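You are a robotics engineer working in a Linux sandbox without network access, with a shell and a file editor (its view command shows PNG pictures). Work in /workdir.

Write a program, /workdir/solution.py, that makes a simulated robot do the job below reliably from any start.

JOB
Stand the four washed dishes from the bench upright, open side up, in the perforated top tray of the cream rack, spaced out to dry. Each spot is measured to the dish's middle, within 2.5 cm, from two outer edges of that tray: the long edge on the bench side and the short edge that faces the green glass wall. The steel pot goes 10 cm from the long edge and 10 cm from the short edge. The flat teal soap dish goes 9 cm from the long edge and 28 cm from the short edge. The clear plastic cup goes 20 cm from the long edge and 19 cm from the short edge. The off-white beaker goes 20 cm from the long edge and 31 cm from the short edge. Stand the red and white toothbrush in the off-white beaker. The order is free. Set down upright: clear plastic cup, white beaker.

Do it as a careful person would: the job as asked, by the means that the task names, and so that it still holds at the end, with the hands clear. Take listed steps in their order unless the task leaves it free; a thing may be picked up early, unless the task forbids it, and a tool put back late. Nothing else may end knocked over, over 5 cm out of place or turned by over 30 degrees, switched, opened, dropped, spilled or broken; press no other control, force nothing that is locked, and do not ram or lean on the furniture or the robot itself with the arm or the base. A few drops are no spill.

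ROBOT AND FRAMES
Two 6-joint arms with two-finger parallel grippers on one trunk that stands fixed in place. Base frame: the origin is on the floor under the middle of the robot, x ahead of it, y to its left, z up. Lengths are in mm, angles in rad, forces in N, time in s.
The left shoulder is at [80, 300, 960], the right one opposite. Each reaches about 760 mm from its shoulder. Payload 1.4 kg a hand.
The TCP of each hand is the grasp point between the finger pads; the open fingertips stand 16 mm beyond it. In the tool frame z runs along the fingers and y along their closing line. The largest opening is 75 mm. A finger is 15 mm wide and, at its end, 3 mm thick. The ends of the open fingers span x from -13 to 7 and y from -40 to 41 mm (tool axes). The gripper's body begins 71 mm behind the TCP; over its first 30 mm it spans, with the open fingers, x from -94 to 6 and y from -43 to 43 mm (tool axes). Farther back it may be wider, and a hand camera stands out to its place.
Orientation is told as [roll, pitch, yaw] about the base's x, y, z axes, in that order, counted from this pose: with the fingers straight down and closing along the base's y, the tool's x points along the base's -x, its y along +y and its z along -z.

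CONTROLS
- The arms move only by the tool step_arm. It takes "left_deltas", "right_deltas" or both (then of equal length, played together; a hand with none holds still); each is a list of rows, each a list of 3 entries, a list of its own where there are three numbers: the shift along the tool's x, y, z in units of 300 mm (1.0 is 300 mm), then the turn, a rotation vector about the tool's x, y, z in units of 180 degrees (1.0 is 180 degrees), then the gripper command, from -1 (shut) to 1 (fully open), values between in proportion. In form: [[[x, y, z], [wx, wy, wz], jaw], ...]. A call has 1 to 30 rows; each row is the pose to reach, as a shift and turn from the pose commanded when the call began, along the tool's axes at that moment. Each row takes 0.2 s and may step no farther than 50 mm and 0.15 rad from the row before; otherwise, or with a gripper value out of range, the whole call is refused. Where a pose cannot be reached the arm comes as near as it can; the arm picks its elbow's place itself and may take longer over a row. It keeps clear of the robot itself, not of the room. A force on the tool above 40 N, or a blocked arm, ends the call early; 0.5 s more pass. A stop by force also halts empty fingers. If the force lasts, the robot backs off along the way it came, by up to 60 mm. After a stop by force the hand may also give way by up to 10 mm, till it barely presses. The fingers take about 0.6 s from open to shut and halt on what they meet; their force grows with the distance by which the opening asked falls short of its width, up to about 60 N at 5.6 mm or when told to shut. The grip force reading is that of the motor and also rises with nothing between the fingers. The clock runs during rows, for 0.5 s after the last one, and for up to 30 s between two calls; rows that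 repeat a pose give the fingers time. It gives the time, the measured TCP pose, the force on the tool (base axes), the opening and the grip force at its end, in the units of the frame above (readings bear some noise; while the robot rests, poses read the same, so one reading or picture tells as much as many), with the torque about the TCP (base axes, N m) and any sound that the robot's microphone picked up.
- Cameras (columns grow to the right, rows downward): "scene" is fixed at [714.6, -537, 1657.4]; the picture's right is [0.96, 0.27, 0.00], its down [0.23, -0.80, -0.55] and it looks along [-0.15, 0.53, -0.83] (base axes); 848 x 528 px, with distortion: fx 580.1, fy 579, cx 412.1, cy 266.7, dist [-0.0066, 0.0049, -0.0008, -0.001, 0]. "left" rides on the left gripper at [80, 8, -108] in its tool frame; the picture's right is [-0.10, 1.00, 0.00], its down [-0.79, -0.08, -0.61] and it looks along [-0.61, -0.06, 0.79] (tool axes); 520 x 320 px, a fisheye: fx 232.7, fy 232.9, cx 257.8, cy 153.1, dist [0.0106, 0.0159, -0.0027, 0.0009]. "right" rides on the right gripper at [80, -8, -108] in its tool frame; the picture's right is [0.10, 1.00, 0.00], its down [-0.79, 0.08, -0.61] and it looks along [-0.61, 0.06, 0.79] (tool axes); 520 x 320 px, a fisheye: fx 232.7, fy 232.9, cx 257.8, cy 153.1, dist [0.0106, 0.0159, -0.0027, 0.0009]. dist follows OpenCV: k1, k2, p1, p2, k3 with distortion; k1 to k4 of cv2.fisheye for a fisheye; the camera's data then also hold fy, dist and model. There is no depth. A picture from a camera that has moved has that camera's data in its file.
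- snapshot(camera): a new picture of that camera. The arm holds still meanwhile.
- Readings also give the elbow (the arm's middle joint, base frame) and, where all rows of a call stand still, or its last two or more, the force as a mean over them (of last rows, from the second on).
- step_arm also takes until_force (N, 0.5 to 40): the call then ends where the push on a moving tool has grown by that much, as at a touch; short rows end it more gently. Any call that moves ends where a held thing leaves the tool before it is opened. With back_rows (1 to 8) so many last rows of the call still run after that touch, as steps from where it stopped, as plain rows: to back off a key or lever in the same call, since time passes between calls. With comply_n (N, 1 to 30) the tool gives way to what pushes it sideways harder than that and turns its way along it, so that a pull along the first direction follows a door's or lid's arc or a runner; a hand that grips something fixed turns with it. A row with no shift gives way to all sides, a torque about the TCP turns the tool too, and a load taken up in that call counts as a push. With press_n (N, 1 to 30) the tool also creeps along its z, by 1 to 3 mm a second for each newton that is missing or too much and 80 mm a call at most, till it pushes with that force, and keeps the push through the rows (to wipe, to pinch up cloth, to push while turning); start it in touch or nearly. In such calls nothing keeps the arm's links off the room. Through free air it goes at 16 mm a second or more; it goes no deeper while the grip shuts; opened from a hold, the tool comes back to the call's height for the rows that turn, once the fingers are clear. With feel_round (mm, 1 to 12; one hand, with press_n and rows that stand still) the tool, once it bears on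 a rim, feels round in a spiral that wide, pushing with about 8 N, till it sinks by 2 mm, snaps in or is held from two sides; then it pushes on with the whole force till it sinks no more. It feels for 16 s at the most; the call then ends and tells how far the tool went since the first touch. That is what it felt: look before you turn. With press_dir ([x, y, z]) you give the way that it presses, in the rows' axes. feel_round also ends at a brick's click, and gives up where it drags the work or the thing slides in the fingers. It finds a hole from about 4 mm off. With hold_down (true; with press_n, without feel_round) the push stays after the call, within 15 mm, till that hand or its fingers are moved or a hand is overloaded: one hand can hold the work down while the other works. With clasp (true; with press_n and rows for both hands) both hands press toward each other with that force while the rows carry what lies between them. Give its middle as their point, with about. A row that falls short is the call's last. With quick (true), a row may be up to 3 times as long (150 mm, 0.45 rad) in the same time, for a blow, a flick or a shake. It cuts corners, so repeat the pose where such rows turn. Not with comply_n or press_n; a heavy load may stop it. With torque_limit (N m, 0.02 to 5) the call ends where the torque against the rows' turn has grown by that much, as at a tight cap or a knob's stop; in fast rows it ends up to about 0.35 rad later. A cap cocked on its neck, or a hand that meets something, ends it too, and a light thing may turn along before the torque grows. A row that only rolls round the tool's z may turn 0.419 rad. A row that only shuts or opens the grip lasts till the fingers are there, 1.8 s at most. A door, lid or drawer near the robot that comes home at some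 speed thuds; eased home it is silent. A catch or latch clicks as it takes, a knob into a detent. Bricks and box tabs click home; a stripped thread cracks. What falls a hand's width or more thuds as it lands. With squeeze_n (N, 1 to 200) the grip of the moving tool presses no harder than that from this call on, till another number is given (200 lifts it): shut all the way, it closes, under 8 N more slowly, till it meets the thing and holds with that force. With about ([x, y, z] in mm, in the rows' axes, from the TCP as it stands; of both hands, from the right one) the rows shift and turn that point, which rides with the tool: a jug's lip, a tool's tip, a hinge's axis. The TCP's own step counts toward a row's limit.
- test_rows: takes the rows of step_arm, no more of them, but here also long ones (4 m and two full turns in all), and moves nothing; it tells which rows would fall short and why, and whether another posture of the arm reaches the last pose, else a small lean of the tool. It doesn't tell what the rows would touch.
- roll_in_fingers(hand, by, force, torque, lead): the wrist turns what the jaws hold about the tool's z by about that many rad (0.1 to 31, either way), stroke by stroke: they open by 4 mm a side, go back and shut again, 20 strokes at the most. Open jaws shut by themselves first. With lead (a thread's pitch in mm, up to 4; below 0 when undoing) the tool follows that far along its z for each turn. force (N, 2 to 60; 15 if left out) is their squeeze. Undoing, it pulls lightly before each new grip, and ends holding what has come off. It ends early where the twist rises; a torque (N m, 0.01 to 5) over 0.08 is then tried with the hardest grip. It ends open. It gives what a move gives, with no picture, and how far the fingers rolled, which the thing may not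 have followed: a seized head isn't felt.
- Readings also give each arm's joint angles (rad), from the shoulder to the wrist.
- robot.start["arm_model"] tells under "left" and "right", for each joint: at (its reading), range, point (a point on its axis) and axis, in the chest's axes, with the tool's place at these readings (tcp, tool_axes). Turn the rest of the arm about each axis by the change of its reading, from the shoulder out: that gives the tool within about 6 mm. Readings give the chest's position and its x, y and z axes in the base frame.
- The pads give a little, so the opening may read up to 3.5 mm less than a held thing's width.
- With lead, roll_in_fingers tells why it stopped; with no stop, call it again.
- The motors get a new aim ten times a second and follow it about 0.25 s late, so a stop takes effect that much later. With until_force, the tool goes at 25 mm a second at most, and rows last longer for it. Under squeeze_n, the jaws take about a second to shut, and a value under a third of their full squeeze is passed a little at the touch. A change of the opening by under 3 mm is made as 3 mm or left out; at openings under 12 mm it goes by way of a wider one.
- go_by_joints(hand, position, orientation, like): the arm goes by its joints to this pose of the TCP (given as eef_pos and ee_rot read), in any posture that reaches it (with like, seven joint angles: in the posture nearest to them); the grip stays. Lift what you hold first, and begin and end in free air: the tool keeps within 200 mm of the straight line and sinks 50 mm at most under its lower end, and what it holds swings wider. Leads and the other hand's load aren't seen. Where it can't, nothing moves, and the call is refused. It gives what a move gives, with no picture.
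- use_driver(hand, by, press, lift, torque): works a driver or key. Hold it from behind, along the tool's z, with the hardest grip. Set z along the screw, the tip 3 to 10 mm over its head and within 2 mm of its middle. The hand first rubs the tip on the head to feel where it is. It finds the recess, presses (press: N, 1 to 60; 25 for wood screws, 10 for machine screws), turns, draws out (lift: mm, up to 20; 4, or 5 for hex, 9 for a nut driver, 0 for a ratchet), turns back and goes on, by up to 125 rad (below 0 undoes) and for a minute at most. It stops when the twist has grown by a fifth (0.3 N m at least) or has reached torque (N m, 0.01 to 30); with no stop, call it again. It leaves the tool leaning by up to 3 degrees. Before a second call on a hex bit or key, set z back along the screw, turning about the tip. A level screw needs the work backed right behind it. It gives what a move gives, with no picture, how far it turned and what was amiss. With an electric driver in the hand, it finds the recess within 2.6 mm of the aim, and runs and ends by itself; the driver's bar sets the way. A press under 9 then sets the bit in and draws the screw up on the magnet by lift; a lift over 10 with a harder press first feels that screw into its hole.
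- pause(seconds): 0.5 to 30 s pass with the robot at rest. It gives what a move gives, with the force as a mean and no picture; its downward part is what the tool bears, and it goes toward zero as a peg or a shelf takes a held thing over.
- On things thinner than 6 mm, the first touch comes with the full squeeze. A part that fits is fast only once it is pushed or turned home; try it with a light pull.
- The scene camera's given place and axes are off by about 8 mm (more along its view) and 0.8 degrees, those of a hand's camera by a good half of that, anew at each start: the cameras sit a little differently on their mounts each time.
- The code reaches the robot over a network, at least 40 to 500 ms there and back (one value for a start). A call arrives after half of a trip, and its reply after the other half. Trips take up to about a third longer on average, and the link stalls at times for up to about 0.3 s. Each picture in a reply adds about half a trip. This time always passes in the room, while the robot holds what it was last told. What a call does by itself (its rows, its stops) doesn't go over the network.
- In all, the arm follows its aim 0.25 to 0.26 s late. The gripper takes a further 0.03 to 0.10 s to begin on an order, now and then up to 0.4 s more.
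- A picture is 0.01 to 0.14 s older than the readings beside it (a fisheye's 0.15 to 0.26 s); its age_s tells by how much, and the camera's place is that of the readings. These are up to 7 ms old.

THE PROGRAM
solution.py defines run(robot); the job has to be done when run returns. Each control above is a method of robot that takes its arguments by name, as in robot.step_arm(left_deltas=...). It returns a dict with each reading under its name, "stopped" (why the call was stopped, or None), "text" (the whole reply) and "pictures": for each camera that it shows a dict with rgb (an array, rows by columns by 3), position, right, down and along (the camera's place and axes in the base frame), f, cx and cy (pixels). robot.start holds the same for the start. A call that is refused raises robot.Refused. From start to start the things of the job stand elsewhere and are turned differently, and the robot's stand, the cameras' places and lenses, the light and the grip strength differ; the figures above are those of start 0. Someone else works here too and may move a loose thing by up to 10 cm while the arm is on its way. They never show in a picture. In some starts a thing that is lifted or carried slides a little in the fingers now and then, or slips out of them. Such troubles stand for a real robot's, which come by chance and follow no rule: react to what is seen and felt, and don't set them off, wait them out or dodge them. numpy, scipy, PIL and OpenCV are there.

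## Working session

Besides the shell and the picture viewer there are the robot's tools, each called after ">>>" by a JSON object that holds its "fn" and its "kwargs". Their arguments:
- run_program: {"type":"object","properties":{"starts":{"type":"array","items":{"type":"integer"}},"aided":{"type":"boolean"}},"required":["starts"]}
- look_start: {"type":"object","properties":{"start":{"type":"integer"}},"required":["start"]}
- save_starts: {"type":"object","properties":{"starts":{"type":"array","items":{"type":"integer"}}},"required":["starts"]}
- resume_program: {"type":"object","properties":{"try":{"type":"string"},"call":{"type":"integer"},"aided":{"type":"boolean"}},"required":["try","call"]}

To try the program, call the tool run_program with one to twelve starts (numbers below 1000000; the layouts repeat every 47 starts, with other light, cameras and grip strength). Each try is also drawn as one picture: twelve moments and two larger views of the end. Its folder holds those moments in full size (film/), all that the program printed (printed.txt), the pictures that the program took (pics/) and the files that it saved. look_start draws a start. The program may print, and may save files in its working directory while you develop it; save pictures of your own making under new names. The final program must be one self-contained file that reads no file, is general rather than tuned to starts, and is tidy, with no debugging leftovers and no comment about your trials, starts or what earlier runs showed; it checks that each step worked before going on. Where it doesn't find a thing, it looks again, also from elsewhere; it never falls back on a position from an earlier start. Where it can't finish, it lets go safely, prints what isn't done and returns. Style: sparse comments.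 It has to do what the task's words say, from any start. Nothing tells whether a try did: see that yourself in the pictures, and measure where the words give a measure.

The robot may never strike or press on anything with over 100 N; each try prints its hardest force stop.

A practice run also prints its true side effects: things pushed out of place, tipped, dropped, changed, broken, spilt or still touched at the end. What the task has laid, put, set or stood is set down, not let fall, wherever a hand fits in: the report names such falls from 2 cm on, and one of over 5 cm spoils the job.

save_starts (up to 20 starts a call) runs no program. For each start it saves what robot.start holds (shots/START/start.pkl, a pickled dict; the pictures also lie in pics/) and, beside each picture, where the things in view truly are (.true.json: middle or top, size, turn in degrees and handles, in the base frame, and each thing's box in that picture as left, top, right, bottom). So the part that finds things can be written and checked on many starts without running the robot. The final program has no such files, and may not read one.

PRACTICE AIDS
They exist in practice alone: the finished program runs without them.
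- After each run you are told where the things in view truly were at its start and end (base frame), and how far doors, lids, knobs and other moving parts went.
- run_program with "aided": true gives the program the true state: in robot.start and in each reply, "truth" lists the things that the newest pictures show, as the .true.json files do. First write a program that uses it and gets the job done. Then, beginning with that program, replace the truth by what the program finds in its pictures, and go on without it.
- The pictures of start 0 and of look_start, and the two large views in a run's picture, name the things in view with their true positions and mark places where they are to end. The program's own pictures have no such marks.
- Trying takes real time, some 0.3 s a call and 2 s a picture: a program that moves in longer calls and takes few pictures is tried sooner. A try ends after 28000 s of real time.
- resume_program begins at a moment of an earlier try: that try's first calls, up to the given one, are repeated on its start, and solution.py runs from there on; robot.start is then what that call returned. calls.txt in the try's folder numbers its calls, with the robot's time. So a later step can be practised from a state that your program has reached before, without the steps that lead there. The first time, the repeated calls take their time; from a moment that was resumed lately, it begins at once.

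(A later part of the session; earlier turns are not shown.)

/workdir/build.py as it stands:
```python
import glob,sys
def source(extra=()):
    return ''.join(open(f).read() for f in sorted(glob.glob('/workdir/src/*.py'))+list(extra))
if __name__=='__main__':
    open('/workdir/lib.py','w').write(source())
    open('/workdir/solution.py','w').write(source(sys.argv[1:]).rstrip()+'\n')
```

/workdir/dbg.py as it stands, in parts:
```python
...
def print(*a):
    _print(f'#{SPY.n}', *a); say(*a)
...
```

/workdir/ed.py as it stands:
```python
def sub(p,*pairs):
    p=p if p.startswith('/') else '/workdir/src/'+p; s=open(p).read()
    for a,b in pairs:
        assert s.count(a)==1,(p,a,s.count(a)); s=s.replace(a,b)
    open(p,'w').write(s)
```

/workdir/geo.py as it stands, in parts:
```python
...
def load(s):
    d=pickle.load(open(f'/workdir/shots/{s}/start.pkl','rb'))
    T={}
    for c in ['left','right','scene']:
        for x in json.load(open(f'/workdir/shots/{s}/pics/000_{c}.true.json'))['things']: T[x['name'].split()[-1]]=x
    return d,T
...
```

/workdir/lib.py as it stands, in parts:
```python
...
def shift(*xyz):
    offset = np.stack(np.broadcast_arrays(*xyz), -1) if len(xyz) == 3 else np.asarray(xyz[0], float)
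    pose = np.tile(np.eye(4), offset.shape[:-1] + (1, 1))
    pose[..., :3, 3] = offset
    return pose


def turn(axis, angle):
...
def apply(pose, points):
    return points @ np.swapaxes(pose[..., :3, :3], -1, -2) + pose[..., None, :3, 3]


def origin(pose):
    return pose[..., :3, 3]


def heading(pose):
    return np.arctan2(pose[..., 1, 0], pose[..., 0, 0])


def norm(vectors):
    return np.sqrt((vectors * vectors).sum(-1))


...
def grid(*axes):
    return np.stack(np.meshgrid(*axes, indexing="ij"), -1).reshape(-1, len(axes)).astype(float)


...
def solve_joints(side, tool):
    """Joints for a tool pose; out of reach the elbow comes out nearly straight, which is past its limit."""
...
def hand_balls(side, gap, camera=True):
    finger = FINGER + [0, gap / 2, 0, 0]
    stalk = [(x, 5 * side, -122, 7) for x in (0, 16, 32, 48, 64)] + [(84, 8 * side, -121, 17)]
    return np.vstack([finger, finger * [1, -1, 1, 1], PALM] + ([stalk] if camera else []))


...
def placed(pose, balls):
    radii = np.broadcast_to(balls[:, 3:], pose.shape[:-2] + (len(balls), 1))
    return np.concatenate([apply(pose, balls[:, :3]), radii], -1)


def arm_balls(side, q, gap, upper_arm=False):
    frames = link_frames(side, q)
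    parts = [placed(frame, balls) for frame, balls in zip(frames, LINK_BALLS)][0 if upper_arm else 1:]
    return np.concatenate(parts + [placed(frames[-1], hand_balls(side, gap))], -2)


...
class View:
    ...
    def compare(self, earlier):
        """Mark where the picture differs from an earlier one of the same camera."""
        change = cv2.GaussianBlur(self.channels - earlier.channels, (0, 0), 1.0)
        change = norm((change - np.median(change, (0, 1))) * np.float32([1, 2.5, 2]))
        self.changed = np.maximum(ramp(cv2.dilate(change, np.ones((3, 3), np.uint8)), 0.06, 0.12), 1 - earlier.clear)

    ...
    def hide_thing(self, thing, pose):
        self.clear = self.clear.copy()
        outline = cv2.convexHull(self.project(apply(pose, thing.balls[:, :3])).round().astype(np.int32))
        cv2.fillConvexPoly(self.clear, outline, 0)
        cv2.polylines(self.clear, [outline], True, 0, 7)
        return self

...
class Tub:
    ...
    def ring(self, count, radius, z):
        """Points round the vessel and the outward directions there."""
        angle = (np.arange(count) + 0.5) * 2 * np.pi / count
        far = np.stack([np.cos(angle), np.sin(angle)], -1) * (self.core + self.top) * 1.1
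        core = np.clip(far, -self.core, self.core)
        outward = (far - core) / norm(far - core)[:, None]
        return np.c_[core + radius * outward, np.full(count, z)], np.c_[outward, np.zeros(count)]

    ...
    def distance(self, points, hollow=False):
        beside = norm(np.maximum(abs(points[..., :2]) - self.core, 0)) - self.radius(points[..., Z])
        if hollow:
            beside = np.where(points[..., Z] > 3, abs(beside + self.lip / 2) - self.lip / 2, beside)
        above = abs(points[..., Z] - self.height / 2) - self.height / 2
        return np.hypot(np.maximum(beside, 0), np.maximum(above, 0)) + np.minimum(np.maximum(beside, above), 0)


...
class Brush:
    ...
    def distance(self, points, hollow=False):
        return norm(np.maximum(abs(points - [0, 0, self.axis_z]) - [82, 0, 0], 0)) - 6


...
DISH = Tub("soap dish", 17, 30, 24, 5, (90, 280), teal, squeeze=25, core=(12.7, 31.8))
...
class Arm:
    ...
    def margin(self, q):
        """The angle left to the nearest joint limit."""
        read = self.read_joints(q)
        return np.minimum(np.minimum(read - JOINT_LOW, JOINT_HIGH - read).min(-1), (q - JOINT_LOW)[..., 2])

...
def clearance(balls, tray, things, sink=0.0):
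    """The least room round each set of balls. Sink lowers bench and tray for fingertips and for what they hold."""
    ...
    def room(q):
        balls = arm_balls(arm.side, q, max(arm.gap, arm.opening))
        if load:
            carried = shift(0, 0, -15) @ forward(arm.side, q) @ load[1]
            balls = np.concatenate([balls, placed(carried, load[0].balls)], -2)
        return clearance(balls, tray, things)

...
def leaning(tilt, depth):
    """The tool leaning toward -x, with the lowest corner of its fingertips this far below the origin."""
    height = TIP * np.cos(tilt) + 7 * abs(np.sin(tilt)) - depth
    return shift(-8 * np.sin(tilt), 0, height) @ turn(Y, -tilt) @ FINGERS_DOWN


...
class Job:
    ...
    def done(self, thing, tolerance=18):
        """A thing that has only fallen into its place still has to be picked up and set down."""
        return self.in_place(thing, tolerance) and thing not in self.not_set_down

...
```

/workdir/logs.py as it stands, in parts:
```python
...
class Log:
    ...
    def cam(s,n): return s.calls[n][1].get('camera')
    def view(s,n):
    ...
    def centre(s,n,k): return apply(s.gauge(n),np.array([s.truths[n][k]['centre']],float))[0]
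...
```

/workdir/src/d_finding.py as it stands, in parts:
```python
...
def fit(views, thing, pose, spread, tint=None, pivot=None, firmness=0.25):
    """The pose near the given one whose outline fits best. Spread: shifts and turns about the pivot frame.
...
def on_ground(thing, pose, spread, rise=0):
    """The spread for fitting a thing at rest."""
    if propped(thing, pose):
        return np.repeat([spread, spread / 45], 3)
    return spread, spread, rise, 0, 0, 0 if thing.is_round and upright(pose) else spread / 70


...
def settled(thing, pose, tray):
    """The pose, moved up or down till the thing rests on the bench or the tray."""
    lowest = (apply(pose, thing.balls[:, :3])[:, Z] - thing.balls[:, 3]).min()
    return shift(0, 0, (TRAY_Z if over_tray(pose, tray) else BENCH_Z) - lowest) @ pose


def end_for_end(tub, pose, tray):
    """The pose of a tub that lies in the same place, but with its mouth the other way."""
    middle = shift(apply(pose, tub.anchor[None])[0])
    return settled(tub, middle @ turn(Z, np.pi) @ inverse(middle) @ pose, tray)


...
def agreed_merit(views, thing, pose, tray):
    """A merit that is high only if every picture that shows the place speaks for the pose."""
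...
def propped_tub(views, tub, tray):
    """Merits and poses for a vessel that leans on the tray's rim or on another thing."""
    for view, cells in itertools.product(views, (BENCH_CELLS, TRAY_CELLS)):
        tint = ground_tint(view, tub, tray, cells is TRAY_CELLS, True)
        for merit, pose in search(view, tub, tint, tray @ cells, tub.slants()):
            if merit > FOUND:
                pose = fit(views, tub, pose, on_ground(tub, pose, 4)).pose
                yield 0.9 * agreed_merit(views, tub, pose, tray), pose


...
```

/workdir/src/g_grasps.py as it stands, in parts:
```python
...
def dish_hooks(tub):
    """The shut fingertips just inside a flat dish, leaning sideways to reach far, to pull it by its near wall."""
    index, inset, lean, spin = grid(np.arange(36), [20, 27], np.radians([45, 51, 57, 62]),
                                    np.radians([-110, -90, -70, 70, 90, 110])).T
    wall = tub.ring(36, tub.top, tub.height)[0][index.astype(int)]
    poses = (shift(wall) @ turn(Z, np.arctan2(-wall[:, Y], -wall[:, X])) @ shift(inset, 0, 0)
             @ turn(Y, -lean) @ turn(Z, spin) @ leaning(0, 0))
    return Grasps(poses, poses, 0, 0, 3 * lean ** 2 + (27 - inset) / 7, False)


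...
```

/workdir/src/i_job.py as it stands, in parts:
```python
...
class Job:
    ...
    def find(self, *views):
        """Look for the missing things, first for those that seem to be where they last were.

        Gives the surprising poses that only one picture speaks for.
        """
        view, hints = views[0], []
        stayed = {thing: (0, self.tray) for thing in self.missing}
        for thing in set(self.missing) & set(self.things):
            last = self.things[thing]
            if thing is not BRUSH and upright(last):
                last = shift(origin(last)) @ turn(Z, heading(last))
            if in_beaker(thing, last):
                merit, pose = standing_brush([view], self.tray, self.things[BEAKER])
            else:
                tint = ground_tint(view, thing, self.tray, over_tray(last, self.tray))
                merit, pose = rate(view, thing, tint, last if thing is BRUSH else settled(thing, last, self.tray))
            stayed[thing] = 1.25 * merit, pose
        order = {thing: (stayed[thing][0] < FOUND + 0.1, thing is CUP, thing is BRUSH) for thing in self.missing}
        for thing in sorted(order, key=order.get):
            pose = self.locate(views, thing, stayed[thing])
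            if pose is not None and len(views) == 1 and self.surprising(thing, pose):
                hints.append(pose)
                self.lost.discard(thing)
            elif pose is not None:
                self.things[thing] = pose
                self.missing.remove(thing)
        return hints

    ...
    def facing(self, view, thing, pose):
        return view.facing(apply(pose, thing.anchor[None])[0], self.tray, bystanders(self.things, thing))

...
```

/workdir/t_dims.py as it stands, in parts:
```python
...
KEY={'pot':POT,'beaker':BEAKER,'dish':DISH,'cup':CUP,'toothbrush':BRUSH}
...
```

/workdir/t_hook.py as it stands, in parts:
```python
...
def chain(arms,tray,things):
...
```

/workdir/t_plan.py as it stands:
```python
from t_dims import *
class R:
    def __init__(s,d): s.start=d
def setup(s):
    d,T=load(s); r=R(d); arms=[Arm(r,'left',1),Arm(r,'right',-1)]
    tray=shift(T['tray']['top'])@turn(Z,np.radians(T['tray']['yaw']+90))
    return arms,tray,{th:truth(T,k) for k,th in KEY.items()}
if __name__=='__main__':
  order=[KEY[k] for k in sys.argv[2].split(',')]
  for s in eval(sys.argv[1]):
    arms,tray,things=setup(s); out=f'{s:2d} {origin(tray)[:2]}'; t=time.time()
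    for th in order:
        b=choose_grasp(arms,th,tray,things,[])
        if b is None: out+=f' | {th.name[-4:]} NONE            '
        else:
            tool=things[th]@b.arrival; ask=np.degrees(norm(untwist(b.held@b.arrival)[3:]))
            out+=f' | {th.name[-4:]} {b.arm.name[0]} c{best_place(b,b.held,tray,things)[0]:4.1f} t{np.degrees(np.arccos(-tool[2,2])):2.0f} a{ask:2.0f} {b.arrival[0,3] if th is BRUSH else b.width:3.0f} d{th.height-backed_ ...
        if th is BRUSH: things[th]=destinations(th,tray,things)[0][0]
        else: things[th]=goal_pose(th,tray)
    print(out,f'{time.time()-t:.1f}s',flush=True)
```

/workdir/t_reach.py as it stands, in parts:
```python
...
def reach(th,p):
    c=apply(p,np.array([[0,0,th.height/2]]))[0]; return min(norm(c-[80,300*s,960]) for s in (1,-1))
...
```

View /workdir/v/a.png

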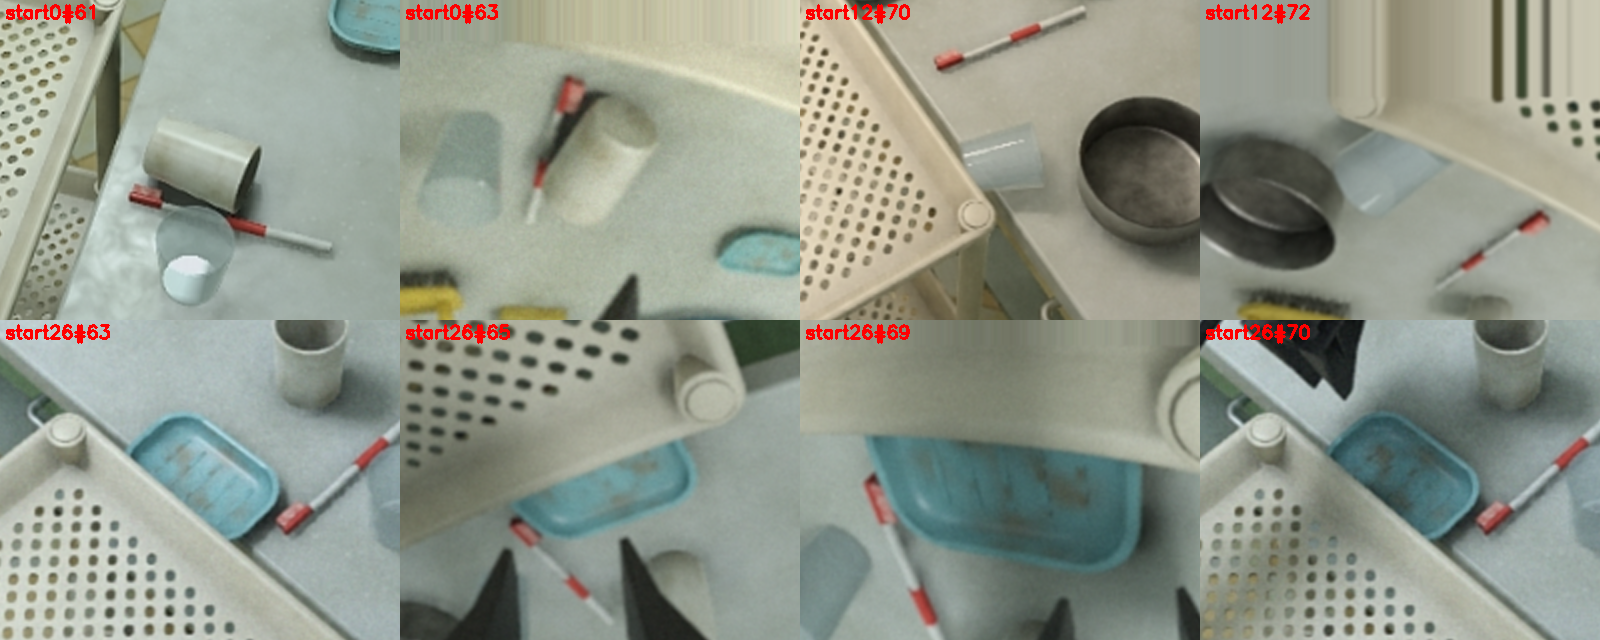

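```bash
cd /workdir && cat t_out.py t_hook.py; cat t_moves.py
```

```text
from t_reach import *
import multiprocessing as mp
def one(s):
    R=[]
    for arms,tray,things,th,d,a in cases(s,ORDER,np.random.default_rng(s),8):
        r=reach(th,things[th]); b=choose_grasp(arms,th,tray,things,[]) if 715<r<830 else None
        R.append((th.name,round(r),'ok' if r<=715 or b else 'none',s,tray,{k.name:v for k,v in things.items()}))
    return R
if __name__=='__main__':
    with mp.Pool(2) as p: R=sum(p.map(one,range(47)),[])
    pickle.dump([r for r in R if r[2]=='none'],open('/tmp/none.pkl','wb'))
    for th in ORDER:
        v=[r for r in R if r[0]==th.name]; print(th.name,len(v),'none',sorted(r[1] for r in v if r[2]=='none'),'ok max',sorted(r[1] for r in v if r[2]=='ok')[-5:])
from t_reach import *
import multiprocessing as mp
def chain(arms,tray,things):
    out=''; things=dict(things); failed=[]
    for k in range(4):
        b=choose_grasp(arms,DISH,tray,things,failed)
        if b is None: return out+' NONE'
        c,end,_=best_place(b,b.held,tray,things); tool=things[DISH]@b.arrival; ask=np.degrees(norm(untwist(b.held@b.arrival)[3:]))
        p=origin(inverse(b.held)); corner=(abs(p[:2])-DISH.core>2).all()
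        out+=f' | {b.arm.name[0]} t{np.degrees(np.arccos(-tool[2,2])):.0f}'
        if b.firm: return out+f' a{ask:.0f} {p[:2].round().tolist()}'+' CORNER'*int(corner)
        out+=f' drag h{apply(b.arrival,np.array([[0,0,TIP]]))[0,2]:.0f} in{-DISH.distance(apply(b.arrival,np.array([[0,0,TIP]]))*[1,1,0]+[0,0,17],True)[0]*-1+5:.0f} x{tool[2,0]:.1f} {norm(origin(end)-origin(things[DISH])):.0f} p{c:.0f}'; failed.append(b)
        things[DISH]=shift(.75*(origin(end)-origin(things[DISH])))@things[DISH]
    return out
def one(s):
    arms,tray,things=setup(s); R=[(round(reach(DISH,things[DISH])),s,'start',chain(arms,tray,things))]
    if s==34: R.append((0,s,'popped',chain(arms,tray,{**things,DISH:shift(846,-174,800)@turn(Z,np.radians(-60))})))
    for arms,tray,things,th,d,a in cases(s,[DISH],np.random.default_rng(s),int(sys.argv[1])):
        r=reach(DISH,things[DISH])
        if 700<r<800: R.append((round(r),s,'moved',chain(arms,tray,things)))
    return R
if __name__=='__main__':
    with mp.Pool(2) as p: R=sorted(sum(p.map(one,range(47)),[]))
    for r in R:
        if r[2]!='start' or 'drag' in r[3] or 'NONE' in r[3] or 'CORNER' in r[3] or r[0]>715: print(*r)
from logs import *
for run in sorted(glob.glob('runs/01[0-9]_*/log.pkl')):
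    run=run.split('/')[1]
    try: g=Log(run)
    except Exception as e: continue
    last={}
    for n in sorted(g.truths):
        r=g.reads[n]; holding=min(r['left_finger_gap'],r['right_finger_gap'])
        for k in KEY:
            if k not in g.truths[n]: continue
            c=np.array(g.truths[n][k]['centre'],float)
            if k not in last: last[k]=[c,c,False]
            first,prev,done=last[k]
            if abs(c[2]-first[2])>3: last[k][2]=True
            last[k][1]=c if not last[k][2] else prev
    for k,(a,b,_) in last.items():
        if norm(a-b)>25: print(run,k,a[:2],'->',b[:2],(b-a)[:2],round(norm(b-a)))
```

```bash
cd /workdir && cat t_reach.py; cat > t_moves2.py <<'EOF'
import pickle,glob,numpy as np
out={}; total=set()
for f in sorted(glob.glob('runs/0[1-6][0-9]_*/log.pkl')):
    run=f.split('/')[1]
    try: L=pickle.load(open(f,'rb'))
    except Exception: continue
    if not L['start'].get('truth') or len(L['log'])<120: 
        if not L['start'].get('truth') or run[:3] not in ('059','061'): continue
    s=int(run.split('start')[1]); total.add(s)
    first={t['name'].split()[-1]:np.array(t['centre'],float) for t in L['start']['truth'] if 'centre' in t and t['name'].split()[-1] in ('pot','dish','cup','beaker','toothbrush')}
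    last=dict(first); done=set()
    for n,k,kw,r in L['log']:
        if k=='step_arm':
            for h in ('left','right'):
                if h+'_deltas' in kw and kw[h+'_deltas'][-1][2]<-.95:
                    p=np.array(r[h+'_eef_pos']); done.add(min(last,key=lambda k:np.linalg.norm(last[k]-p)))
        for t in r.get('truth') or []:
            k=t['name'].split()[-1]
            if k in last and k not in done and 'centre' in t and abs(t['centre'][2]-first[k][2])<3: last[k]=np.array(t['centre'],float)
    for k in first:
        if np.linalg.norm(last[k]-first[k])>30: out.setdefault((s,k),(run,first[k],last[k]))
R=lambda c:min(np.linalg.norm(c-[80,y,960]) for y in (300,-300))
print(len(total),'starts',len(out),'moves')
for (s,k),(run,a,b) in sorted(out.items(),key=lambda e:R(e[1][2])): print(run,k,a[:2],b[:2],round(np.linalg.norm(b-a)),'dir',round(np.degrees(np.arctan2(*(b-a)[1::-1]))),'reach',round(R(a)),round(R(b)))
EOF
python3 t_moves2.py
```

```text
from t_plan import *
ORDER=[DISH,CUP,BEAKER,BRUSH,POT]
def reach(th,p):
    c=apply(p,np.array([[0,0,th.height/2]]))[0]; return min(norm(c-[80,300*s,960]) for s in (1,-1))
def cases(s,which,rng,count):
    arms,tray,things=setup(s)
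    for i,th in enumerate(ORDER):
        if th in which:
          n=0
          while n<count:
            a=rng.uniform(0,2*np.pi); d=rng.uniform(50,100); p=shift(d*np.cos(a),d*np.sin(a),0)@things[th]
            others={k:v for k,v in things.items() if k is not th}
            b=placed(p,th.balls)
            if apply(inverse(tray),b[:,:3])[:,0].min()<BENCH_EDGE or clearance(b,tray,others,sink=60)<12: continue
            n+=1; yield arms,tray,{**others,th:p},th,d,np.degrees(a)
        things[th]=destinations(th,tray,things)[0][0] if th is BRUSH else goal_pose(th,tray)
if __name__=='__main__':
    R=collections.defaultdict(list); which=[KEY[k] for k in sys.argv[2].split(',')]
    I=collections.defaultdict(list)
    for s in eval(sys.argv[1]):
        for th,p in setup(s)[2].items(): I[th.name].append(round(reach(th,p)))
        for arms,tray,things,th,d,a in cases(s,which,np.random.default_rng(s),int(sys.argv[3])):
            b=choose_grasp(arms,th,tray,things,[])
            R[th.name].append((round(reach(th,things[th])),'none' if b is None else 'firm' if b.firm else 'draw',s,round(d),round(a)))
    for k,v in R.items():
        print(k,'initial max',sorted(I[k])[-4:],collections.Counter(x[1] for x in v),'within 762:',collections.Counter(x[1] for x in v if x[0]<=762)); print('   ',sorted((x[0],x[2],x[3],x[4]) for x in v if x[1]=='none'))
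92 starts 30 moves
015_start1772 cup [ 647. -160.] [ 584. -241.] 103 dir -128 reach 597 523
023_start2753 dish [604. 115.] [600. 210.] 95 dir 92 reach 576 549
014_start1005 cup [ 647. -110.] [ 593. -112.] 54 dir -178 reach 611 560
060_start7189 dish [567. 563.] [513. 633.] 88 dir 128 reach 574 567
044_start7025 dish [640. 216.] [652. 307.] 92 dir 82 reach 586 592
047_start5398 cup [647. -10.] [597. -15.] 50 dir -174 reach 649 603
030_start5125 dish [632. 163.] [666. 245.] 89 dir 67 reach 589 608
011_start105 cup [ 697. -110.] [ 646. -111.] 51 dir -179 reach 658 610
026_start3139 pot [ 678. -260.] [ 688. -350.] 91 dir -84 reach 614 625
055_start5496 pot [ 678. -210.] [ 695. -262.] 55 dir -72 reach 619 631
026_start3428 toothbrush [665.   3.] [620.  10.] 46 dir 171 reach 674 632
015_start1466 dish [748. 245.] [698. 325.] 94 dir 122 reach 687 637
026_start3090 toothbrush [665. -47.] [ 677. -135.] 89 dir -82 reach 656 638
023_start2654 toothbrush [665.  53.] [641. -16.] 73 dir -109 reach 654 648
030_start4717 dish [754. 308.] [708. 360.] 69 dir 131 reach 691 649
013_start148 cup [ 647. -110.] [ 700. -132.] 57 dir -23 reach 611 654
058_start10154 pot [ 678. -160.] [ 718. -233.] 83 dir -61 reach 629 655
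047_start5545 dish [777. 354.] [716. 361.] 61 dir 173 reach 715 657
023_start2802 pot [ 678. -210.] [ 721. -250.] 59 dir -43 reach 619 657
056_start9434 beaker [ 769. -365.] [ 734. -319.] 58 dir 127 reach 702 665
060_start10300 dish [708. 211.] [712. 150.] 61 dir -86 reach 652 667
047_start5447 pot [804. 154.] [728. 183.] 81 dir 159 reach 751 672
060_start7189 pot [804. 154.] [729. 181.] 80 dir 160 reach 751 673
030_start4987 dish [652. 245.] [741. 227.] 91 dir -11 reach 594 682
047_start5300 pot [804. 154.] [743. 201.] 77 dir 142 reach 751 684
026_start2459 pot [ 678. -260.] [ 746. -206.] 87 dir 38 reach 614 686
011_start190 beaker [747. 166.] [765. 260.] 96 dir 79 reach 690 696
015_start1574 toothbrush [665. -97.] [735. -71.] 75 dir 20 reach 638 711
061_start12 beaker [711. 150.] [760. 115.] 60 dir -36 reach 659 714
061_start11 dish [773. 286.] [850. 350.] 100 dir 40 reach 710 786
```

```bash
cd /workdir && cat > t_moves3.py <<'EOF'
import pickle,glob,numpy as np
for run,key in (('059_start128','dish'),('060_start175','beaker'),('061_start11','dish')):
    L=pickle.load(open(f'runs/{run}/log.pkl','rb')); print(run,[ (t['name'],t.get('centre') or t.get('top'),t.get('yaw')) for t in L['start']['truth']]); prev=None
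    for n,k,kw,r in L['log']:
        if 'left_eef_pos' in r: P=(r['left_eef_pos'],r['right_eef_pos'],r['time_s'])
        for t in r.get('truth') or []:
            if t['name'].endswith(key) and t['centre']!=prev: prev=t['centre']; print('  ',n,k,prev,P)
EOF
python3 t_moves3.py
```

```text
059_start128 [('steel pot', [507.0, -521.0, 826.0], -135.0), ('top rack tray', [453.0, -170.0, 820.0], -135.0), ('soap dish', [815.0, -177.0, 808.0], -135.0), ('clear dosing cup', [592.0, -394.0, 835.0], -135.0), ('white beaker', [769.0, -365.0, 843.0], -46.0), ('old toothbrush', [649.0, -362.0, 805.0], -135.0), ('yellow bench drawer', [500.0, -637.0, 669.0], None)]
   1 step_arm [815.0, -177.0, 808.0] ([402.7, 297.6, 998.0], [210.5, -619.6, 884.5], 1.7)
   38 step_arm [863.0, -189.0, 808.0] ([309.4, 463.5, 1023.1], [726.7, -201.1, 850.8], 83.8)
   39 snapshot [872.0, -192.0, 808.0] ([309.4, 463.5, 1023.1], [726.7, -201.1, 850.8], 83.8)
   40 snapshot [895.0, -197.0, 808.0] ([309.4, 463.5, 1023.1], [726.7, -201.1, 850.8], 83.8)
060_start175 [('steel pot', [507.0, -521.0, 826.0], -135.0), ('top rack tray', [453.0, -170.0, 820.0], -135.0), ('soap dish', [815.0, -177.0, 808.0], -135.0), ('clear dosing cup', [592.0, -394.0, 835.0], -135.0), ('white beaker', [769.0, -365.0, 843.0], -46.0), ('old toothbrush', [649.0, -362.0, 805.0], -135.0), ('yellow bench drawer', [500.0, -637.0, 669.0], None)]
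   1 step_arm [769.0, -365.0, 843.0] ([402.3, 299.2, 994.4], [210.6, -620.0, 884.7], 1.7)
   118 step_arm [834.0, -399.0, 843.0] ([308.9, 464.7, 1025.5], [725.7, -364.4, 885.9], 201.9)
   119 snapshot [849.0, -407.0, 843.0] ([308.9, 464.7, 1025.5], [725.7, -364.4, 885.9], 201.9)
061_start11 [('steel pot', [728.0, -260.0, 826.0], -90.0), ('top rack tray', [440.0, -50.0, 820.0], -90.0), ('soap dish', [773.0, 286.0, 808.0], -90.0), ('clear dosing cup', [697.0, -110.0, 835.0], -90.0), ('white beaker', [627.0, 85.0, 843.0], 12.0), ('old toothbrush', [715.0, -47.0, 805.0], -90.0)]
   1 step_arm [773.0, 286.0, 808.0] ([403.9, 299.5, 997.2], [398.6, -301.2, 884.5], 1.7)
   38 step_arm [819.0, 324.0, 808.0] ([696.6, 278.9, 876.4], [302.3, -470.1, 1028.4], 89.4)
   39 snapshot [819.0, 325.0, 809.0] ([696.6, 278.9, 876.4], [302.3, -470.1, 1028.4], 89.4)
   40 snapshot [827.0, 331.0, 808.0] ([696.6, 278.9, 876.4], [302.3, -470.1, 1028.4], 89.4)
   41 step_arm [850.0, 350.0, 808.0] ([696.5, 278.3, 876.4], [302.3, -470.0, 1028.4], 91.0)
```

```bash
cd /workdir && cat > /tmp/e1.py <<'EOF'
from ed import sub
sub('d_finding.py',("""                pose = fit(views, tub, pose, on_ground(tub, pose, 4)).pose
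                yield 0.9 * agreed_merit(views, tub, pose, tray), pose
""","""                facing = [view.facing(apply(pose, tub.anchor[None])[0], tray, {}) for view in views]
                for weight, guess in ((0.9, pose), (1, settled(tub, levelled(pose), tray))):
                    found = fit(facing, tub, guess, on_ground(tub, guess, 4)).pose
                    yield weight * agreed_merit(views, tub, found, tray), found
"""),
("""def end_for_end(""","""def levelled(pose):
    return shift(origin(pose)) @ turn(Z, heading(pose))


def end_for_end("""))
sub('i_job.py',("last = shift(origin(last)) @ turn(Z, heading(last))","last = levelled(last)"))
EOF
python3 /tmp/e1.py; python3 build.py
cat > t_lean3.py <<'EOF'
from logs import *
import multiprocessing as mp
def one(a):
    run,key,sn,n=a
    g=Log(run); tub=KEY[key]; sc=g.view(sn); sc.compare(g.view([n for n,(k,kw,r) in g.calls.items() if k=='snapshot' and g.cam(n)=='scene'][0])); v=g.view(n)
    for k,p in g.L['state'][sn].items():
        if k not in (key,'toothbrush'): sc.hide_thing(KEY[k],p); v.hide_thing(KEY[k],p)
    t=time.time(); R=sorted(propped_tub([v,sc],tub,g.tray),key=lambda r:-r[0]); T=g.truths[n][key]
    return f"{run} {time.time()-t:.1f}s tilt {T['tilt']} "+str([(float(round(m,2)),(apply(p,tub.anchor[None])[0]-g.centre(n,key)).round().tolist(),round(np.degrees(np.arccos(min(1,p[2,2]))))) for m,p in R[:5]])
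C=[('060_start10222','pot',208,210),('061_start1','pot',65,67),('061_start4','pot',67,69),('061_start2','pot',61,63),('061_start2','pot',61,66),('061_start3','pot',64,66),('061_start22','pot',63,65),('061_start26','dish',63,65),('061_start31','dish',63,65),('061_start0','beaker',61,63),('061_start12','cup',70,72)]
with mp.Pool(2) as p:
    for r in p.imap(one,C): print(r)
EOF
python3 t_lean3.py
```

```text
060_start10222 23.1s tilt 30 [(0.43, [2.0, -5.0, -2.0], 29), (0.42, [1.0, -5.0, -3.0], 28), (0.42, [1.0, -6.0, -3.0], 27), (0.25, [-0.0, 17.0, 7.0], 36), (0.23, [-1.0, -11.0, -26.0], 0)]
061_start1 18.3s tilt 17 [(0.43, [-1.0, -1.0, -4.0], 18), (0.27, [13.0, 13.0, -21.0], 21), (0.23, [-4.0, -8.0, -1.0], 49), (0.23, [-4.0, -6.0, -7.0], 36), (0.21, [-11.0, 4.0, -43.0], 0)]
061_start4 17.1s tilt 36 [(0.44, [1.0, -0.0, -1.0], 33), (0.43, [2.0, -0.0, -1.0], 34), (0.42, [1.0, 1.0, -2.0], 33), (0.27, [5.0, 1.0, 3.0], 41), (0.26, [5.0, 0.0, 8.0], 48)]
061_start2 10.7s tilt 21 [(0.24, [0.0, 1.0, 0.0], 25), (0.23, [0.0, 1.0, -1.0], 24), (0.1, [-12.0, 5.0, -19.0], 0), (0.09, [4.0, 4.0, -19.0], 0), (0.09, [3.0, 4.0, -19.0], 0)]
061_start2 13.2s tilt 21 [(0.34, [-1.0, -1.0, -7.0], 22), (0.34, [-1.0, -0.0, -8.0], 22), (0.19, [5.0, 3.0, -19.0], 0), (0.19, [6.0, 3.0, -19.0], 0), (0.17, [-6.0, 0.0, -1.0], 20)]
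061_start3 19.5s tilt 23 [(0.4, [-1.0, -1.0, -2.0], 23), (0.4, [-1.0, -1.0, -1.0], 24), (0.4, [-1.0, -1.0, -2.0], 23), (0.29, [-5.0, -4.0, 8.0], 36), (0.28, [-5.0, 3.0, 3.0], 29)]
061_start22 17.2s tilt 28 [(0.44, [-1.0, -1.0, -2.0], 27), (0.44, [-1.0, -1.0, -2.0], 27), (0.44, [-0.0, -0.0, -3.0], 27), (0.39, [8.0, 5.0, -4.0], 15), (0.3, [6.0, 1.0, 4.0], 26)]
061_start26 22.2s tilt 0 [(0.49, [1.0, 0.0, 0.0], 0), (0.49, [1.0, 0.0, 0.0], 0), (0.44, [3.0, -0.0, 5.0], 14), (0.44, [3.0, -0.0, 6.0], 14), (0.4, [-4.0, -11.0, 18.0], 24)]
061_start31 31.3s tilt 27 [(0.46, [2.0, 2.0, 2.0], 22), (0.46, [1.0, 2.0, 1.0], 24), (0.46, [-1.0, -1.0, -2.0], 23), (0.29, [3.0, -5.0, -16.0], 0), (0.28, [-10.0, -7.0, 7.0], 27)]
061_start0 17.5s tilt 88 [(0.23, [-7.0, -6.0, 9.0], 45), (0.18, [11.0, -24.0, 18.0], 21), (0.17, [-39.0, -5.0, 19.0], 39), (0.14, [11.0, -19.0, 14.0], 0), (0.12, [244.0, -165.0, 14.0], 0)]
061_start12 19.1s tilt 84 [(0.3, [6.0, -8.0, 11.0], 41), (0.3, [6.0, -9.0, 13.0], 41), (0.26, [-7.0, -7.0, 15.0], 34), (0.23, [4.0, -13.0, 13.0], 28), (0.21, [-12.0, -22.0, 8.0], 0)]
```

```bash
cd /workdir && cat > /tmp/e1.py <<'EOF'
from ed import sub
sub('g_grasps.py',("""[20, 27], np.radians([45, 51, 57, 62]),""","""[14, 20, 27], np.radians([45, 51, 57, 62, 66, 70]),"""),
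("3 * lean ** 2 + (27 - inset) / 7, False)","3 * lean ** 2 + 10 * (lean > 1.1) + (27 - inset) ** 2 / 49, False)"))
EOF
python3 /tmp/e1.py; python3 build.py; cat > t_hook2.py <<'EOF'
from t_hook import *
arms,tray,things=setup(11)
for x in (835,845,850,855,860,865,870,875):
    for yaw in (0,90):
        th={**things,DISH:shift(x,350,800)@turn(Z,np.radians(yaw))}
        print(x,yaw,round(reach(DISH,th[DISH])),chain(arms,tray,th),flush=True)
print(np.degrees(heading(things[DISH])))
EOF
python3 t_hook2.py
```

```text
835 0 772  | l t62 drag h17 in27 x-0.0 104 p5 | l t39 a20 [-42.0, -6.0]
835 90 772  | l t57 drag h17 in27 x-0.0 104 p4 | l t29 a10 [4.0, 61.0]
845 0 781  | l t62 drag h17 in20 x-0.0 104 p5 | l t39 a20 [-42.0, 6.0]
845 90 781  | l t57 drag h17 in26 x-0.0 104 p4 | l t39 a20 [4.0, 61.0]
850 0 786  | l t66 drag h17 in20 x-0.0 104 p7 | l t39 a20 [-42.0, 6.0]
850 90 786  | l t62 drag h17 in26 x-0.0 104 p5 | l t39 a20 [-4.0, 61.0]
855 0 791  NONE
855 90 791  | l t62 drag h17 in26 x-0.0 104 p5 | l t39 a20 [-4.0, 61.0]
860 0 796  NONE
860 90 796  | l t62 drag h17 in20 x-0.0 104 p5 | l t39 a20 [4.0, 61.0]
865 0 801  NONE
865 90 801  | l t62 drag h17 in20 x-0.0 104 p5 | l t39 a20 [4.0, 61.0]
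870 0 806  NONE
870 90 806  | l t66 drag h17 in20 x-0.0 104 p7 | l t39 a20 [-4.0, 61.0]
875 0 811  NONE
875 90 811  NONE
0.0
```

```bash
cd /workdir && cat > /tmp/e1.py <<'EOF'
from ed import sub
sub('g_grasps.py',("""[14, 20, 27], np.radians([45, 51, 57, 62, 66, 70]),""","""[17, 20, 27], np.radians([45, 51, 57, 62, 66, 68]),"""))
EOF
python3 /tmp/e1.py; python3 build.py; python3 t_hook2.py | head -8; cat > res_cfg.py <<'EOF'
RES = ('061_start11', 45)
ROUNDS = 3
EOF
python3 build.py verb.py dbg.py res_cfg.py resume.py; tail -3 runs/061_start11/calls.txt | cut -c1-200
```

```text
835 0 772  | l t62 drag h17 in27 x-0.0 104 p5 | l t39 a20 [-42.0, -6.0]
835 90 772  | l t57 drag h17 in27 x-0.0 104 p4 | l t29 a10 [4.0, 61.0]
845 0 781  | l t62 drag h17 in20 x-0.0 104 p5 | l t39 a20 [-42.0, 6.0]
845 90 781  | l t57 drag h17 in26 x-0.0 104 p4 | l t39 a20 [4.0, 61.0]
850 0 786  | l t66 drag h17 in20 x-0.0 104 p7 | l t39 a20 [-42.0, 6.0]
850 90 786  | l t62 drag h17 in26 x-0.0 104 p5 | l t39 a20 [-4.0, 61.0]
855 0 791  NONE
855 90 791  | l t62 drag h17 in26 x-0.0 104 p5 | l t39 a20 [-4.0, 61.0]
43 94.4 s step_arm
44 98.5 s step_arm
45 98.6 s snapshotTraceback (most recent call last):
  File "/workdir/t_hook2.py", line 6, in <module>
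    print(x,yaw,round(reach(DISH,th[DISH])),chain(arms,tray,th),flush=True)
    ~~~~~^^^^^^^^^^^^^^^^^^^^^^^^^^^^^^^^^^^^^^^^^^^^^^^^^^^^^^^^^^^^^^^^^^
BrokenPipeError: [Errno 32] Broken pipe
Exception ignored on flushing sys.stdout:
BrokenPipeError: [Errno 32] Broken pipe
```

>>> {"fn": "resume_program", "kwargs": {"try": "061_start11", "call": 45, "aided": true}}

```text
start 11: the program ran to its end; ended at 212 s after 81 calls; force stops 0; side effects: none; picture: runs/062_start11/film.png
truly, at the start (base frame, mm): steel pot middle [728.0, -260.0, 826.0], turned -90.0 degrees; top rack tray top [440.0, -50.0, 820.0], turned -90.0 degrees; soap dish middle [773.0, 286.0, 808.0], turned -90.0 degrees; clear dosing cup middle [697.0, -110.0, 835.0], turned -90.0 degrees; white beaker middle [627.0, 85.0, 843.0], turned 12.0 degrees; old toothbrush middle [715.0, -47.0, 805.0], turned -90.0 degrees
truly, at the end (base frame, mm): steel pot middle [728.0, -260.0, 826.0], turned -90.0 degrees; top rack tray top [440.0, -50.0, 820.0], turned -90.0 degrees; soap dish middle [485.0, 38.0, 828.0], turned -91.0 degrees; clear dosing cup middle [376.0, -48.0, 855.0], turned -95.0 degrees; white beaker middle [627.0, 85.0, 843.0], turned 12.0 degrees; old toothbrush middle [715.0, -47.0, 805.0], turned -90.0 degrees
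truly, parts that move: green bench drawer slides from 0 (shut) to 330 (open) mm: 0 at the start, 0 to 0 on the way, 0 at the end; blue bench drawer slides from 0 (shut) to 330 (open) mm: 0 at the start, 0 to 0 on the way, 0 at the end; yellow bench drawer slides from 0 (shut) to 330 (open) mm: 0 at the start, 0 to 0 on the way, 0 at the end
#81 Not done: beaker, toothbrush, steel pot
#81 time 150 cpu 22
```

```bash
cd /workdir && grep -v unchanged runs/062_start11/dbg.txt | sed -n '1,34p' | cut -c1-170; python3 build.py; cat > t_hook3.py <<'EOF'
from t_hook import *
arms,tray,things=setup(11); arm=arms[0]
for x in (855,860,865,870):
  pose=shift(x,350,800)
  for lean in (62,66,70,74,78):
    for inset in (10,14,17,20):
        index,spin=grid(np.arange(36),np.radians([-120,-110,-90,-70,-60,60,70,90,110,120])).T
        wall = DISH.ring(36, DISH.top, DISH.height)[0][index.astype(int)]
        P=(shift(wall) @ turn(Z, np.arctan2(-wall[:, Y], -wall[:, X])) @ shift(inset, 0, 0) @ turn(Y, -np.radians(lean)) @ turn(Z, spin) @ leaning(0, 0))
        q=solve_joints(1,pose@P); m=arm.margin(q); ok=m>.02
        if not ok.any(): continue
        b=placed(P[ok],hand_balls(1,0)); rt=(DISH.distance(b[...,:3],hollow=True)-b[...,3]).min(1); room=clearance(arm_balls(1,q[ok],0),tray,{},sink=30)
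        i=np.argmax(np.minimum(3*rt,room)); print(x,lean,inset,ok.sum(),'thing',rt[i].round(1),'room',room[i].round(1),'spin',np.degrees(spin[ok][i]).round())
EOF
python3 t_hook3.py
```

```text
#1 SURVEY [('dish', [409.0, 400.0, -20.0], 'err [-0.8  0.2  0.5] tilt 0/0'), ('beaker', [188.0, 135.0, -20.0], 'err [ 0.6 -0.5 -0.8] tilt 0/0'), ('pot', [288.0, -210.0, -
#1 PLAN soap dish ('left', 'firm False open 0 place 9.5 tilt 68 askew 0', [-31.0, 4.0, 23.0])
#2    send 14 miss [-4.7  1.  -2.6] F [-7.5, -1.1, 0.0] gap 0.0
#3    send 6 miss [0.1 1.5 3.7] F [-12.1, -1.7, 3.8] gap 0.0
#5 fit 1 soap dish q 0.56 seen 25 ev 11.1 moved [-1.7  0.9  1.3  0.   0.  -0.7] err [-2.4  1.2  1.8] tilt 0/0
#6    send 3 miss [ 0.8 -1.3  1.8] F [-13.3, -0.7, 2.9] gap 0.0
#8 fit 1 soap dish q 0.58 seen 23 ev 10.7 moved [-1.4  1.  -1.5  0.   0.   0.2] err [-3.8  2.2  0.3] tilt 0/0
#9    send 2 miss [ 0.7 -2.3 -1.3] F [-12.0, -0.6, 3.0] gap 0.0
#10    send 2 miss [ 0.8 -4.6 -2.1] F [-12.0, -1.3, 3.9] gap 0.0
#11    send 2 miss [-0.5  1.5 -4.1] F [8.7, 0.6, -2.1] gap 0.0
#12    send 1 miss [-0.3  1.4 -3.6] F [10.7, -0.2, -2.5] gap 0.0
#13    send 1 miss [-0.2  0.5 -4. ] F [8.6, 0.3, -1.2] gap 0.0
#14    send 4 miss [ 1.4 -1.5  2.4] F [-11.0, -1.5, 2.1] gap 0.0
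#15    send 1 miss [ 2.6 -2.9  6.1] F [-1.0, -0.5, 1.8] gap 0.0
#16    send 1 miss [ 1.3 -1.3  1.4] F [-11.3, 0.3, 2.5] gap 0.0
#16 down [ 3.8 -4.3  4. ]
#17    send 2 miss [ 1.8 -2.   6.1] F [-16.7, -1.6, 4.8] gap 0.0
#18    send 20 miss [ 3.1 -1.4  2.7] F [5.8, 0.6, -2.1] gap 0.0
#19    send 4 miss [ 2.  -0.8 -3.3] F [5.8, -0.3, -3.1] gap 0.0
#20    send 19 miss [-2.3 -0.9  0. ] F [3.5, 1.5, 3.0] gap 0.0
#21 SURVEY [('dish', [312.0, 407.0, -20.0], 'err [-0.9  2.   0.5] tilt 0/0'), ('beaker', [188.0, 135.0, -20.0], 'err [ 0.6 -0.2 -0.8] tilt 0/0'), ('pot', [288.0, -210.0, 
#21 PLAN soap dish ('left', 'firm True open 31 place 0.0 tilt 39 askew 20', [-45.0, -6.0, 20.0])
#22    send 13 miss [-1.7 -0.5  0.6] F [-2.8, -0.8, 0.3] gap 30.9
#23    send 5 miss [-1.1 -0.1  1. ] F [-8.7, -1.7, 0.8] gap 30.9
#25 fit 1 soap dish q 0.60 seen 29 ev 13.9 moved [-2.2 -0.6  0.   0.   0.  -0. ] err [-3.1  1.4  0.5] tilt 0/0
#26    send 3 miss [ 0.4 -0.7 -0.5] F [-12.0, 1.2, 1.2] gap 30.9
#28 fit 1 soap dish q 0.59 seen 27 ev 12.8 moved [-0.8  0.7 -0.2  0.   0.   0.7] err [-3.9  2.1  0.3] tilt 0/0
#29    send 2 miss [ 1.6 -0.3 -0.1] F [-7.7, 0.1, 0.5] gap 30.9
#30    send 3 miss [ 1.6 -0.9  3.3] F [-10.8, 0.0, 2.0] gap 30.9
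#31    send 1 miss [ 1.6 -0.6  3.3] F [-10.1, 0.0, 1.7] gap 30.9
#32    send 1 miss [1.9 0.  3.4] F [-2.5, 0.4, 2.8] gap 30.9
#33    send 1 miss [1.7 0.8 3.1] F [1.9, -0.6, 4.6] gap 30.9
#34    send 1 miss [ 0.1  0.1 -0.9] F [-4.5, 0.1, 1.3] gap 2.0
#34 grip 0 gap 2.0 F 29.0 miss [ 0.1  0.1 -0.9]
855 62 10 2 thing -2.1 room 17.2 spin 90.0
855 66 10 8 thing -1.5 room 10.6 spin -90.0
855 66 14 4 thing -0.3 room 10.6 spin -90.0
855 66 17 2 thing -0.3 room 10.6 spin 90.0
855 70 10 15 thing -1.9 room 3.9 spin -90.0
855 70 14 10 thing -0.9 room 3.9 spin -90.0
855 70 17 6 thing -0.2 room 3.9 spin 90.0
855 70 20 3 thing 0.2 room 3.9 spin -90.0
855 74 10 20 thing -2.2 room -2.8 spin -90.0
855 74 14 14 thing -1.5 room -2.8 spin -90.0
855 74 17 12 thing -0.7 room -2.8 spin -90.0
855 74 20 10 thing -0.7 room -2.8 spin 90.0
855 78 10 20 thing -2.7 room -5.7 spin -60.0
855 78 14 20 thing -2.5 room -4.9 spin -70.0
855 78 17 15 thing -3.0 room -6.9 spin 70.0
855 78 20 11 thing -2.4 room -4.9 spin -70.0
860 66 10 3 thing -1.5 room 10.6 spin -90.0
860 66 14 1 thing -3.2 room -13.0 spin 110.0
860 70 10 9 thing -1.9 room 3.9 spin -90.0
860 70 14 4 thing -0.9 room 3.9 spin -90.0
860 70 17 2 thing -0.9 room 3.9 spin 90.0
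860 74 10 14 thing -2.2 room -2.8 spin -90.0
860 74 14 11 thing -1.5 room -2.8 spin -90.0
860 74 17 6 thing -0.7 room -2.8 spin -90.0
860 74 20 2 thing -0.7 room -2.8 spin -90.0
860 78 10 16 thing -2.7 room -5.7 spin -60.0
860 78 14 12 thing -2.5 room -4.9 spin -70.0
860 78 17 10 thing -3.1 room -4.9 spin -70.0
860 78 20 4 thing -2.4 room -4.9 spin -70.0
865 70 10 3 thing -1.9 room 3.9 spin -90.0
865 74 10 9 thing -2.2 room -2.8 spin -90.0
865 74 14 3 thing -1.5 room -2.8 spin -90.0
865 78 10 11 thing -2.7 room -5.7 spin -60.0
865 78 14 8 thing -2.5 room -4.9 spin -70.0
865 78 17 1 thing -2.2 room -9.5 spin 90.0
870 74 10 2 thing -2.2 room -2.8 spin -90.0
870 78 10 4 thing -2.9 room -4.9 spin -70.0
```

```bash
cd /workdir && cat > /tmp/e1.py <<'EOF'
from ed import sub
sub('g_grasps.py',("""[17, 20, 27], np.radians([45, 51, 57, 62, 66, 68]),""","""[12, 20, 27], np.radians([45, 51, 57, 62, 66, 70]),"""),
("""    wall = tub.ring(36, tub.top, tub.height)[0][index.astype(int)]
""","""    wall, shallow = tub.ring(36, tub.top, tub.height)[0][index.astype(int)], (lean > 1.1) | (inset < 20)
"""),
("shift(inset, 0, 0)\n","shift(inset, 0, 4 * shallow)\n"),
("3 * lean ** 2 + 10 * (lean > 1.1) + (27 - inset) ** 2 / 49","3 * lean ** 2 + (27 - inset) / 7 + 8 * shallow"))
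EOF
python3 /tmp/e1.py; python3 build.py; python3 t_hook2.py; cat > force.py <<'EOF'

_plain_hooks = dish_hooks
def dish_hooks(tub):
    w = _plain_hooks(tub); return w._replace(cost=-3 * w.cost + 60)
EOF
sed -i 's/ROUNDS = 3/ROUNDS = 2/' res_cfg.py; python3 build.py verb.py dbg.py res_cfg.py resume.py force.py
```

```text
835 0 772  | l t62 drag h17 in27 x-0.0 104 p5 | l t39 a20 [-42.0, -6.0]
835 90 772  | l t57 drag h17 in27 x-0.0 104 p4 | l t29 a10 [4.0, 61.0]
845 0 781  | l t62 drag h17 in20 x-0.0 104 p5 | l t39 a20 [-42.0, 6.0]
845 90 781  | l t57 drag h17 in26 x-0.0 104 p4 | l t39 a20 [4.0, 61.0]
850 0 786  | l t66 drag h21 in20 x-0.0 104 p5 | l t39 a20 [-42.0, 6.0]
850 90 786  | l t62 drag h17 in26 x-0.0 104 p5 | l t39 a20 [-4.0, 61.0]
855 0 791  | l t66 drag h21 in12 x-0.0 104 p5 | l t39 a20 [-42.0, -6.0]
855 90 791  | l t62 drag h17 in26 x-0.0 104 p5 | l t39 a20 [-4.0, 61.0]
860 0 796  | l t66 drag h21 in12 x-0.0 104 p5 | l t43 a20 [-42.0, -9.0]
860 90 796  | l t62 drag h17 in20 x-0.0 104 p5 | l t39 a20 [4.0, 61.0]
865 0 801  | l t70 drag h21 in12 x-0.0 104 p9 | l t51 drag h17 in25 x-0.3 104 p4 | l t29 a10 [-42.0, -6.0]
865 90 801  | l t62 drag h17 in20 x-0.0 104 p5 | l t39 a20 [4.0, 61.0]
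870 0 806  NONE
870 90 806  | l t66 drag h21 in20 x-0.0 104 p5 | l t39 a20 [-4.0, 61.0]
875 0 811  NONE
875 90 811  | l t66 drag h21 in12 x-0.0 104 p5 | l t40 a20 [5.0, 61.0]
0.0
```

>>> {"fn": "resume_program", "kwargs": {"try": "061_start11", "call": 45, "aided": true}}

```text
start 11: the program ran to its end; ended at 164 s after 48 calls; force stops 0; side effects: none; picture: runs/063_start11/film.png
truly, at the start (base frame, mm): steel pot middle [728.0, -260.0, 826.0], turned -90.0 degrees; top rack tray top [440.0, -50.0, 820.0], turned -90.0 degrees; soap dish middle [773.0, 286.0, 808.0], turned -90.0 degrees; clear dosing cup middle [697.0, -110.0, 835.0], turned -90.0 degrees; white beaker middle [627.0, 85.0, 843.0], turned 12.0 degrees; old toothbrush middle [715.0, -47.0, 805.0], turned -90.0 degrees
truly, at the end (base frame, mm): steel pot middle [728.0, -260.0, 826.0], turned -90.0 degrees; top rack tray top [440.0, -50.0, 820.0], turned -90.0 degrees; soap dish middle [488.0, 40.0, 828.0], turned -161.0 degrees; clear dosing cup middle [697.0, -110.0, 835.0], turned -90.0 degrees; white beaker middle [627.0, 85.0, 843.0], turned 12.0 degrees; old toothbrush middle [715.0, -47.0, 805.0], turned -90.0 degrees
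truly, parts that move: green bench drawer slides from 0 (shut) to 330 (open) mm: 0 at the start, 0 to 0 on the way, 0 at the end; blue bench drawer slides from 0 (shut) to 330 (open) mm: 0 at the start, 0 to 0 on the way, 0 at the end
#48 Not done: clear cup, beaker, toothbrush, steel pot
#48 time 89 cpu 13
```

```bash
cd /workdir && grep -v unchanged runs/063_start11/dbg.txt | grep "PLAN\|SURVEY\|down" | cut -c1-150
```

```text
#1 SURVEY [('dish', [409.0, 400.0, -20.0], 'err [-0.8  0.1  0.5] tilt 0/0'), ('beaker', [188.0, 135.0, -20.0], 'err [ 0.5 -0.3 -0.8] tilt 0/0'), ('pot
#1 PLAN soap dish ('left', 'firm False open 0 place 5.4 tilt 66 askew 0', [-46.0, 6.0, 28.0])
#15 down [ 4.2 -2.8 -3. ]
#20 SURVEY [('dish', [309.0, 413.0, -20.0], 'err [-0.6  0.   0.5] tilt 0/0'), ('beaker', [188.0, 135.0, -20.0], 'err [ 0.6 -0.3 -0.8] tilt 0/0'), ('po
#20 PLAN soap dish ('left', 'firm True open 31 place 0.0 tilt 35 askew 10', [-44.0, -9.0, 22.0])
#43 down [ 2.9 -0.1  0.5]
#48 SURVEY [('dish', [47.0, 90.0, 0.0], 'err [-0.6  0.3  0.5] tilt 0/0'), ('beaker', [188.0, 135.0, -20.0], 'err [ 0.7 -0.3 -0.8] tilt 0/0'), ('pot', 
```

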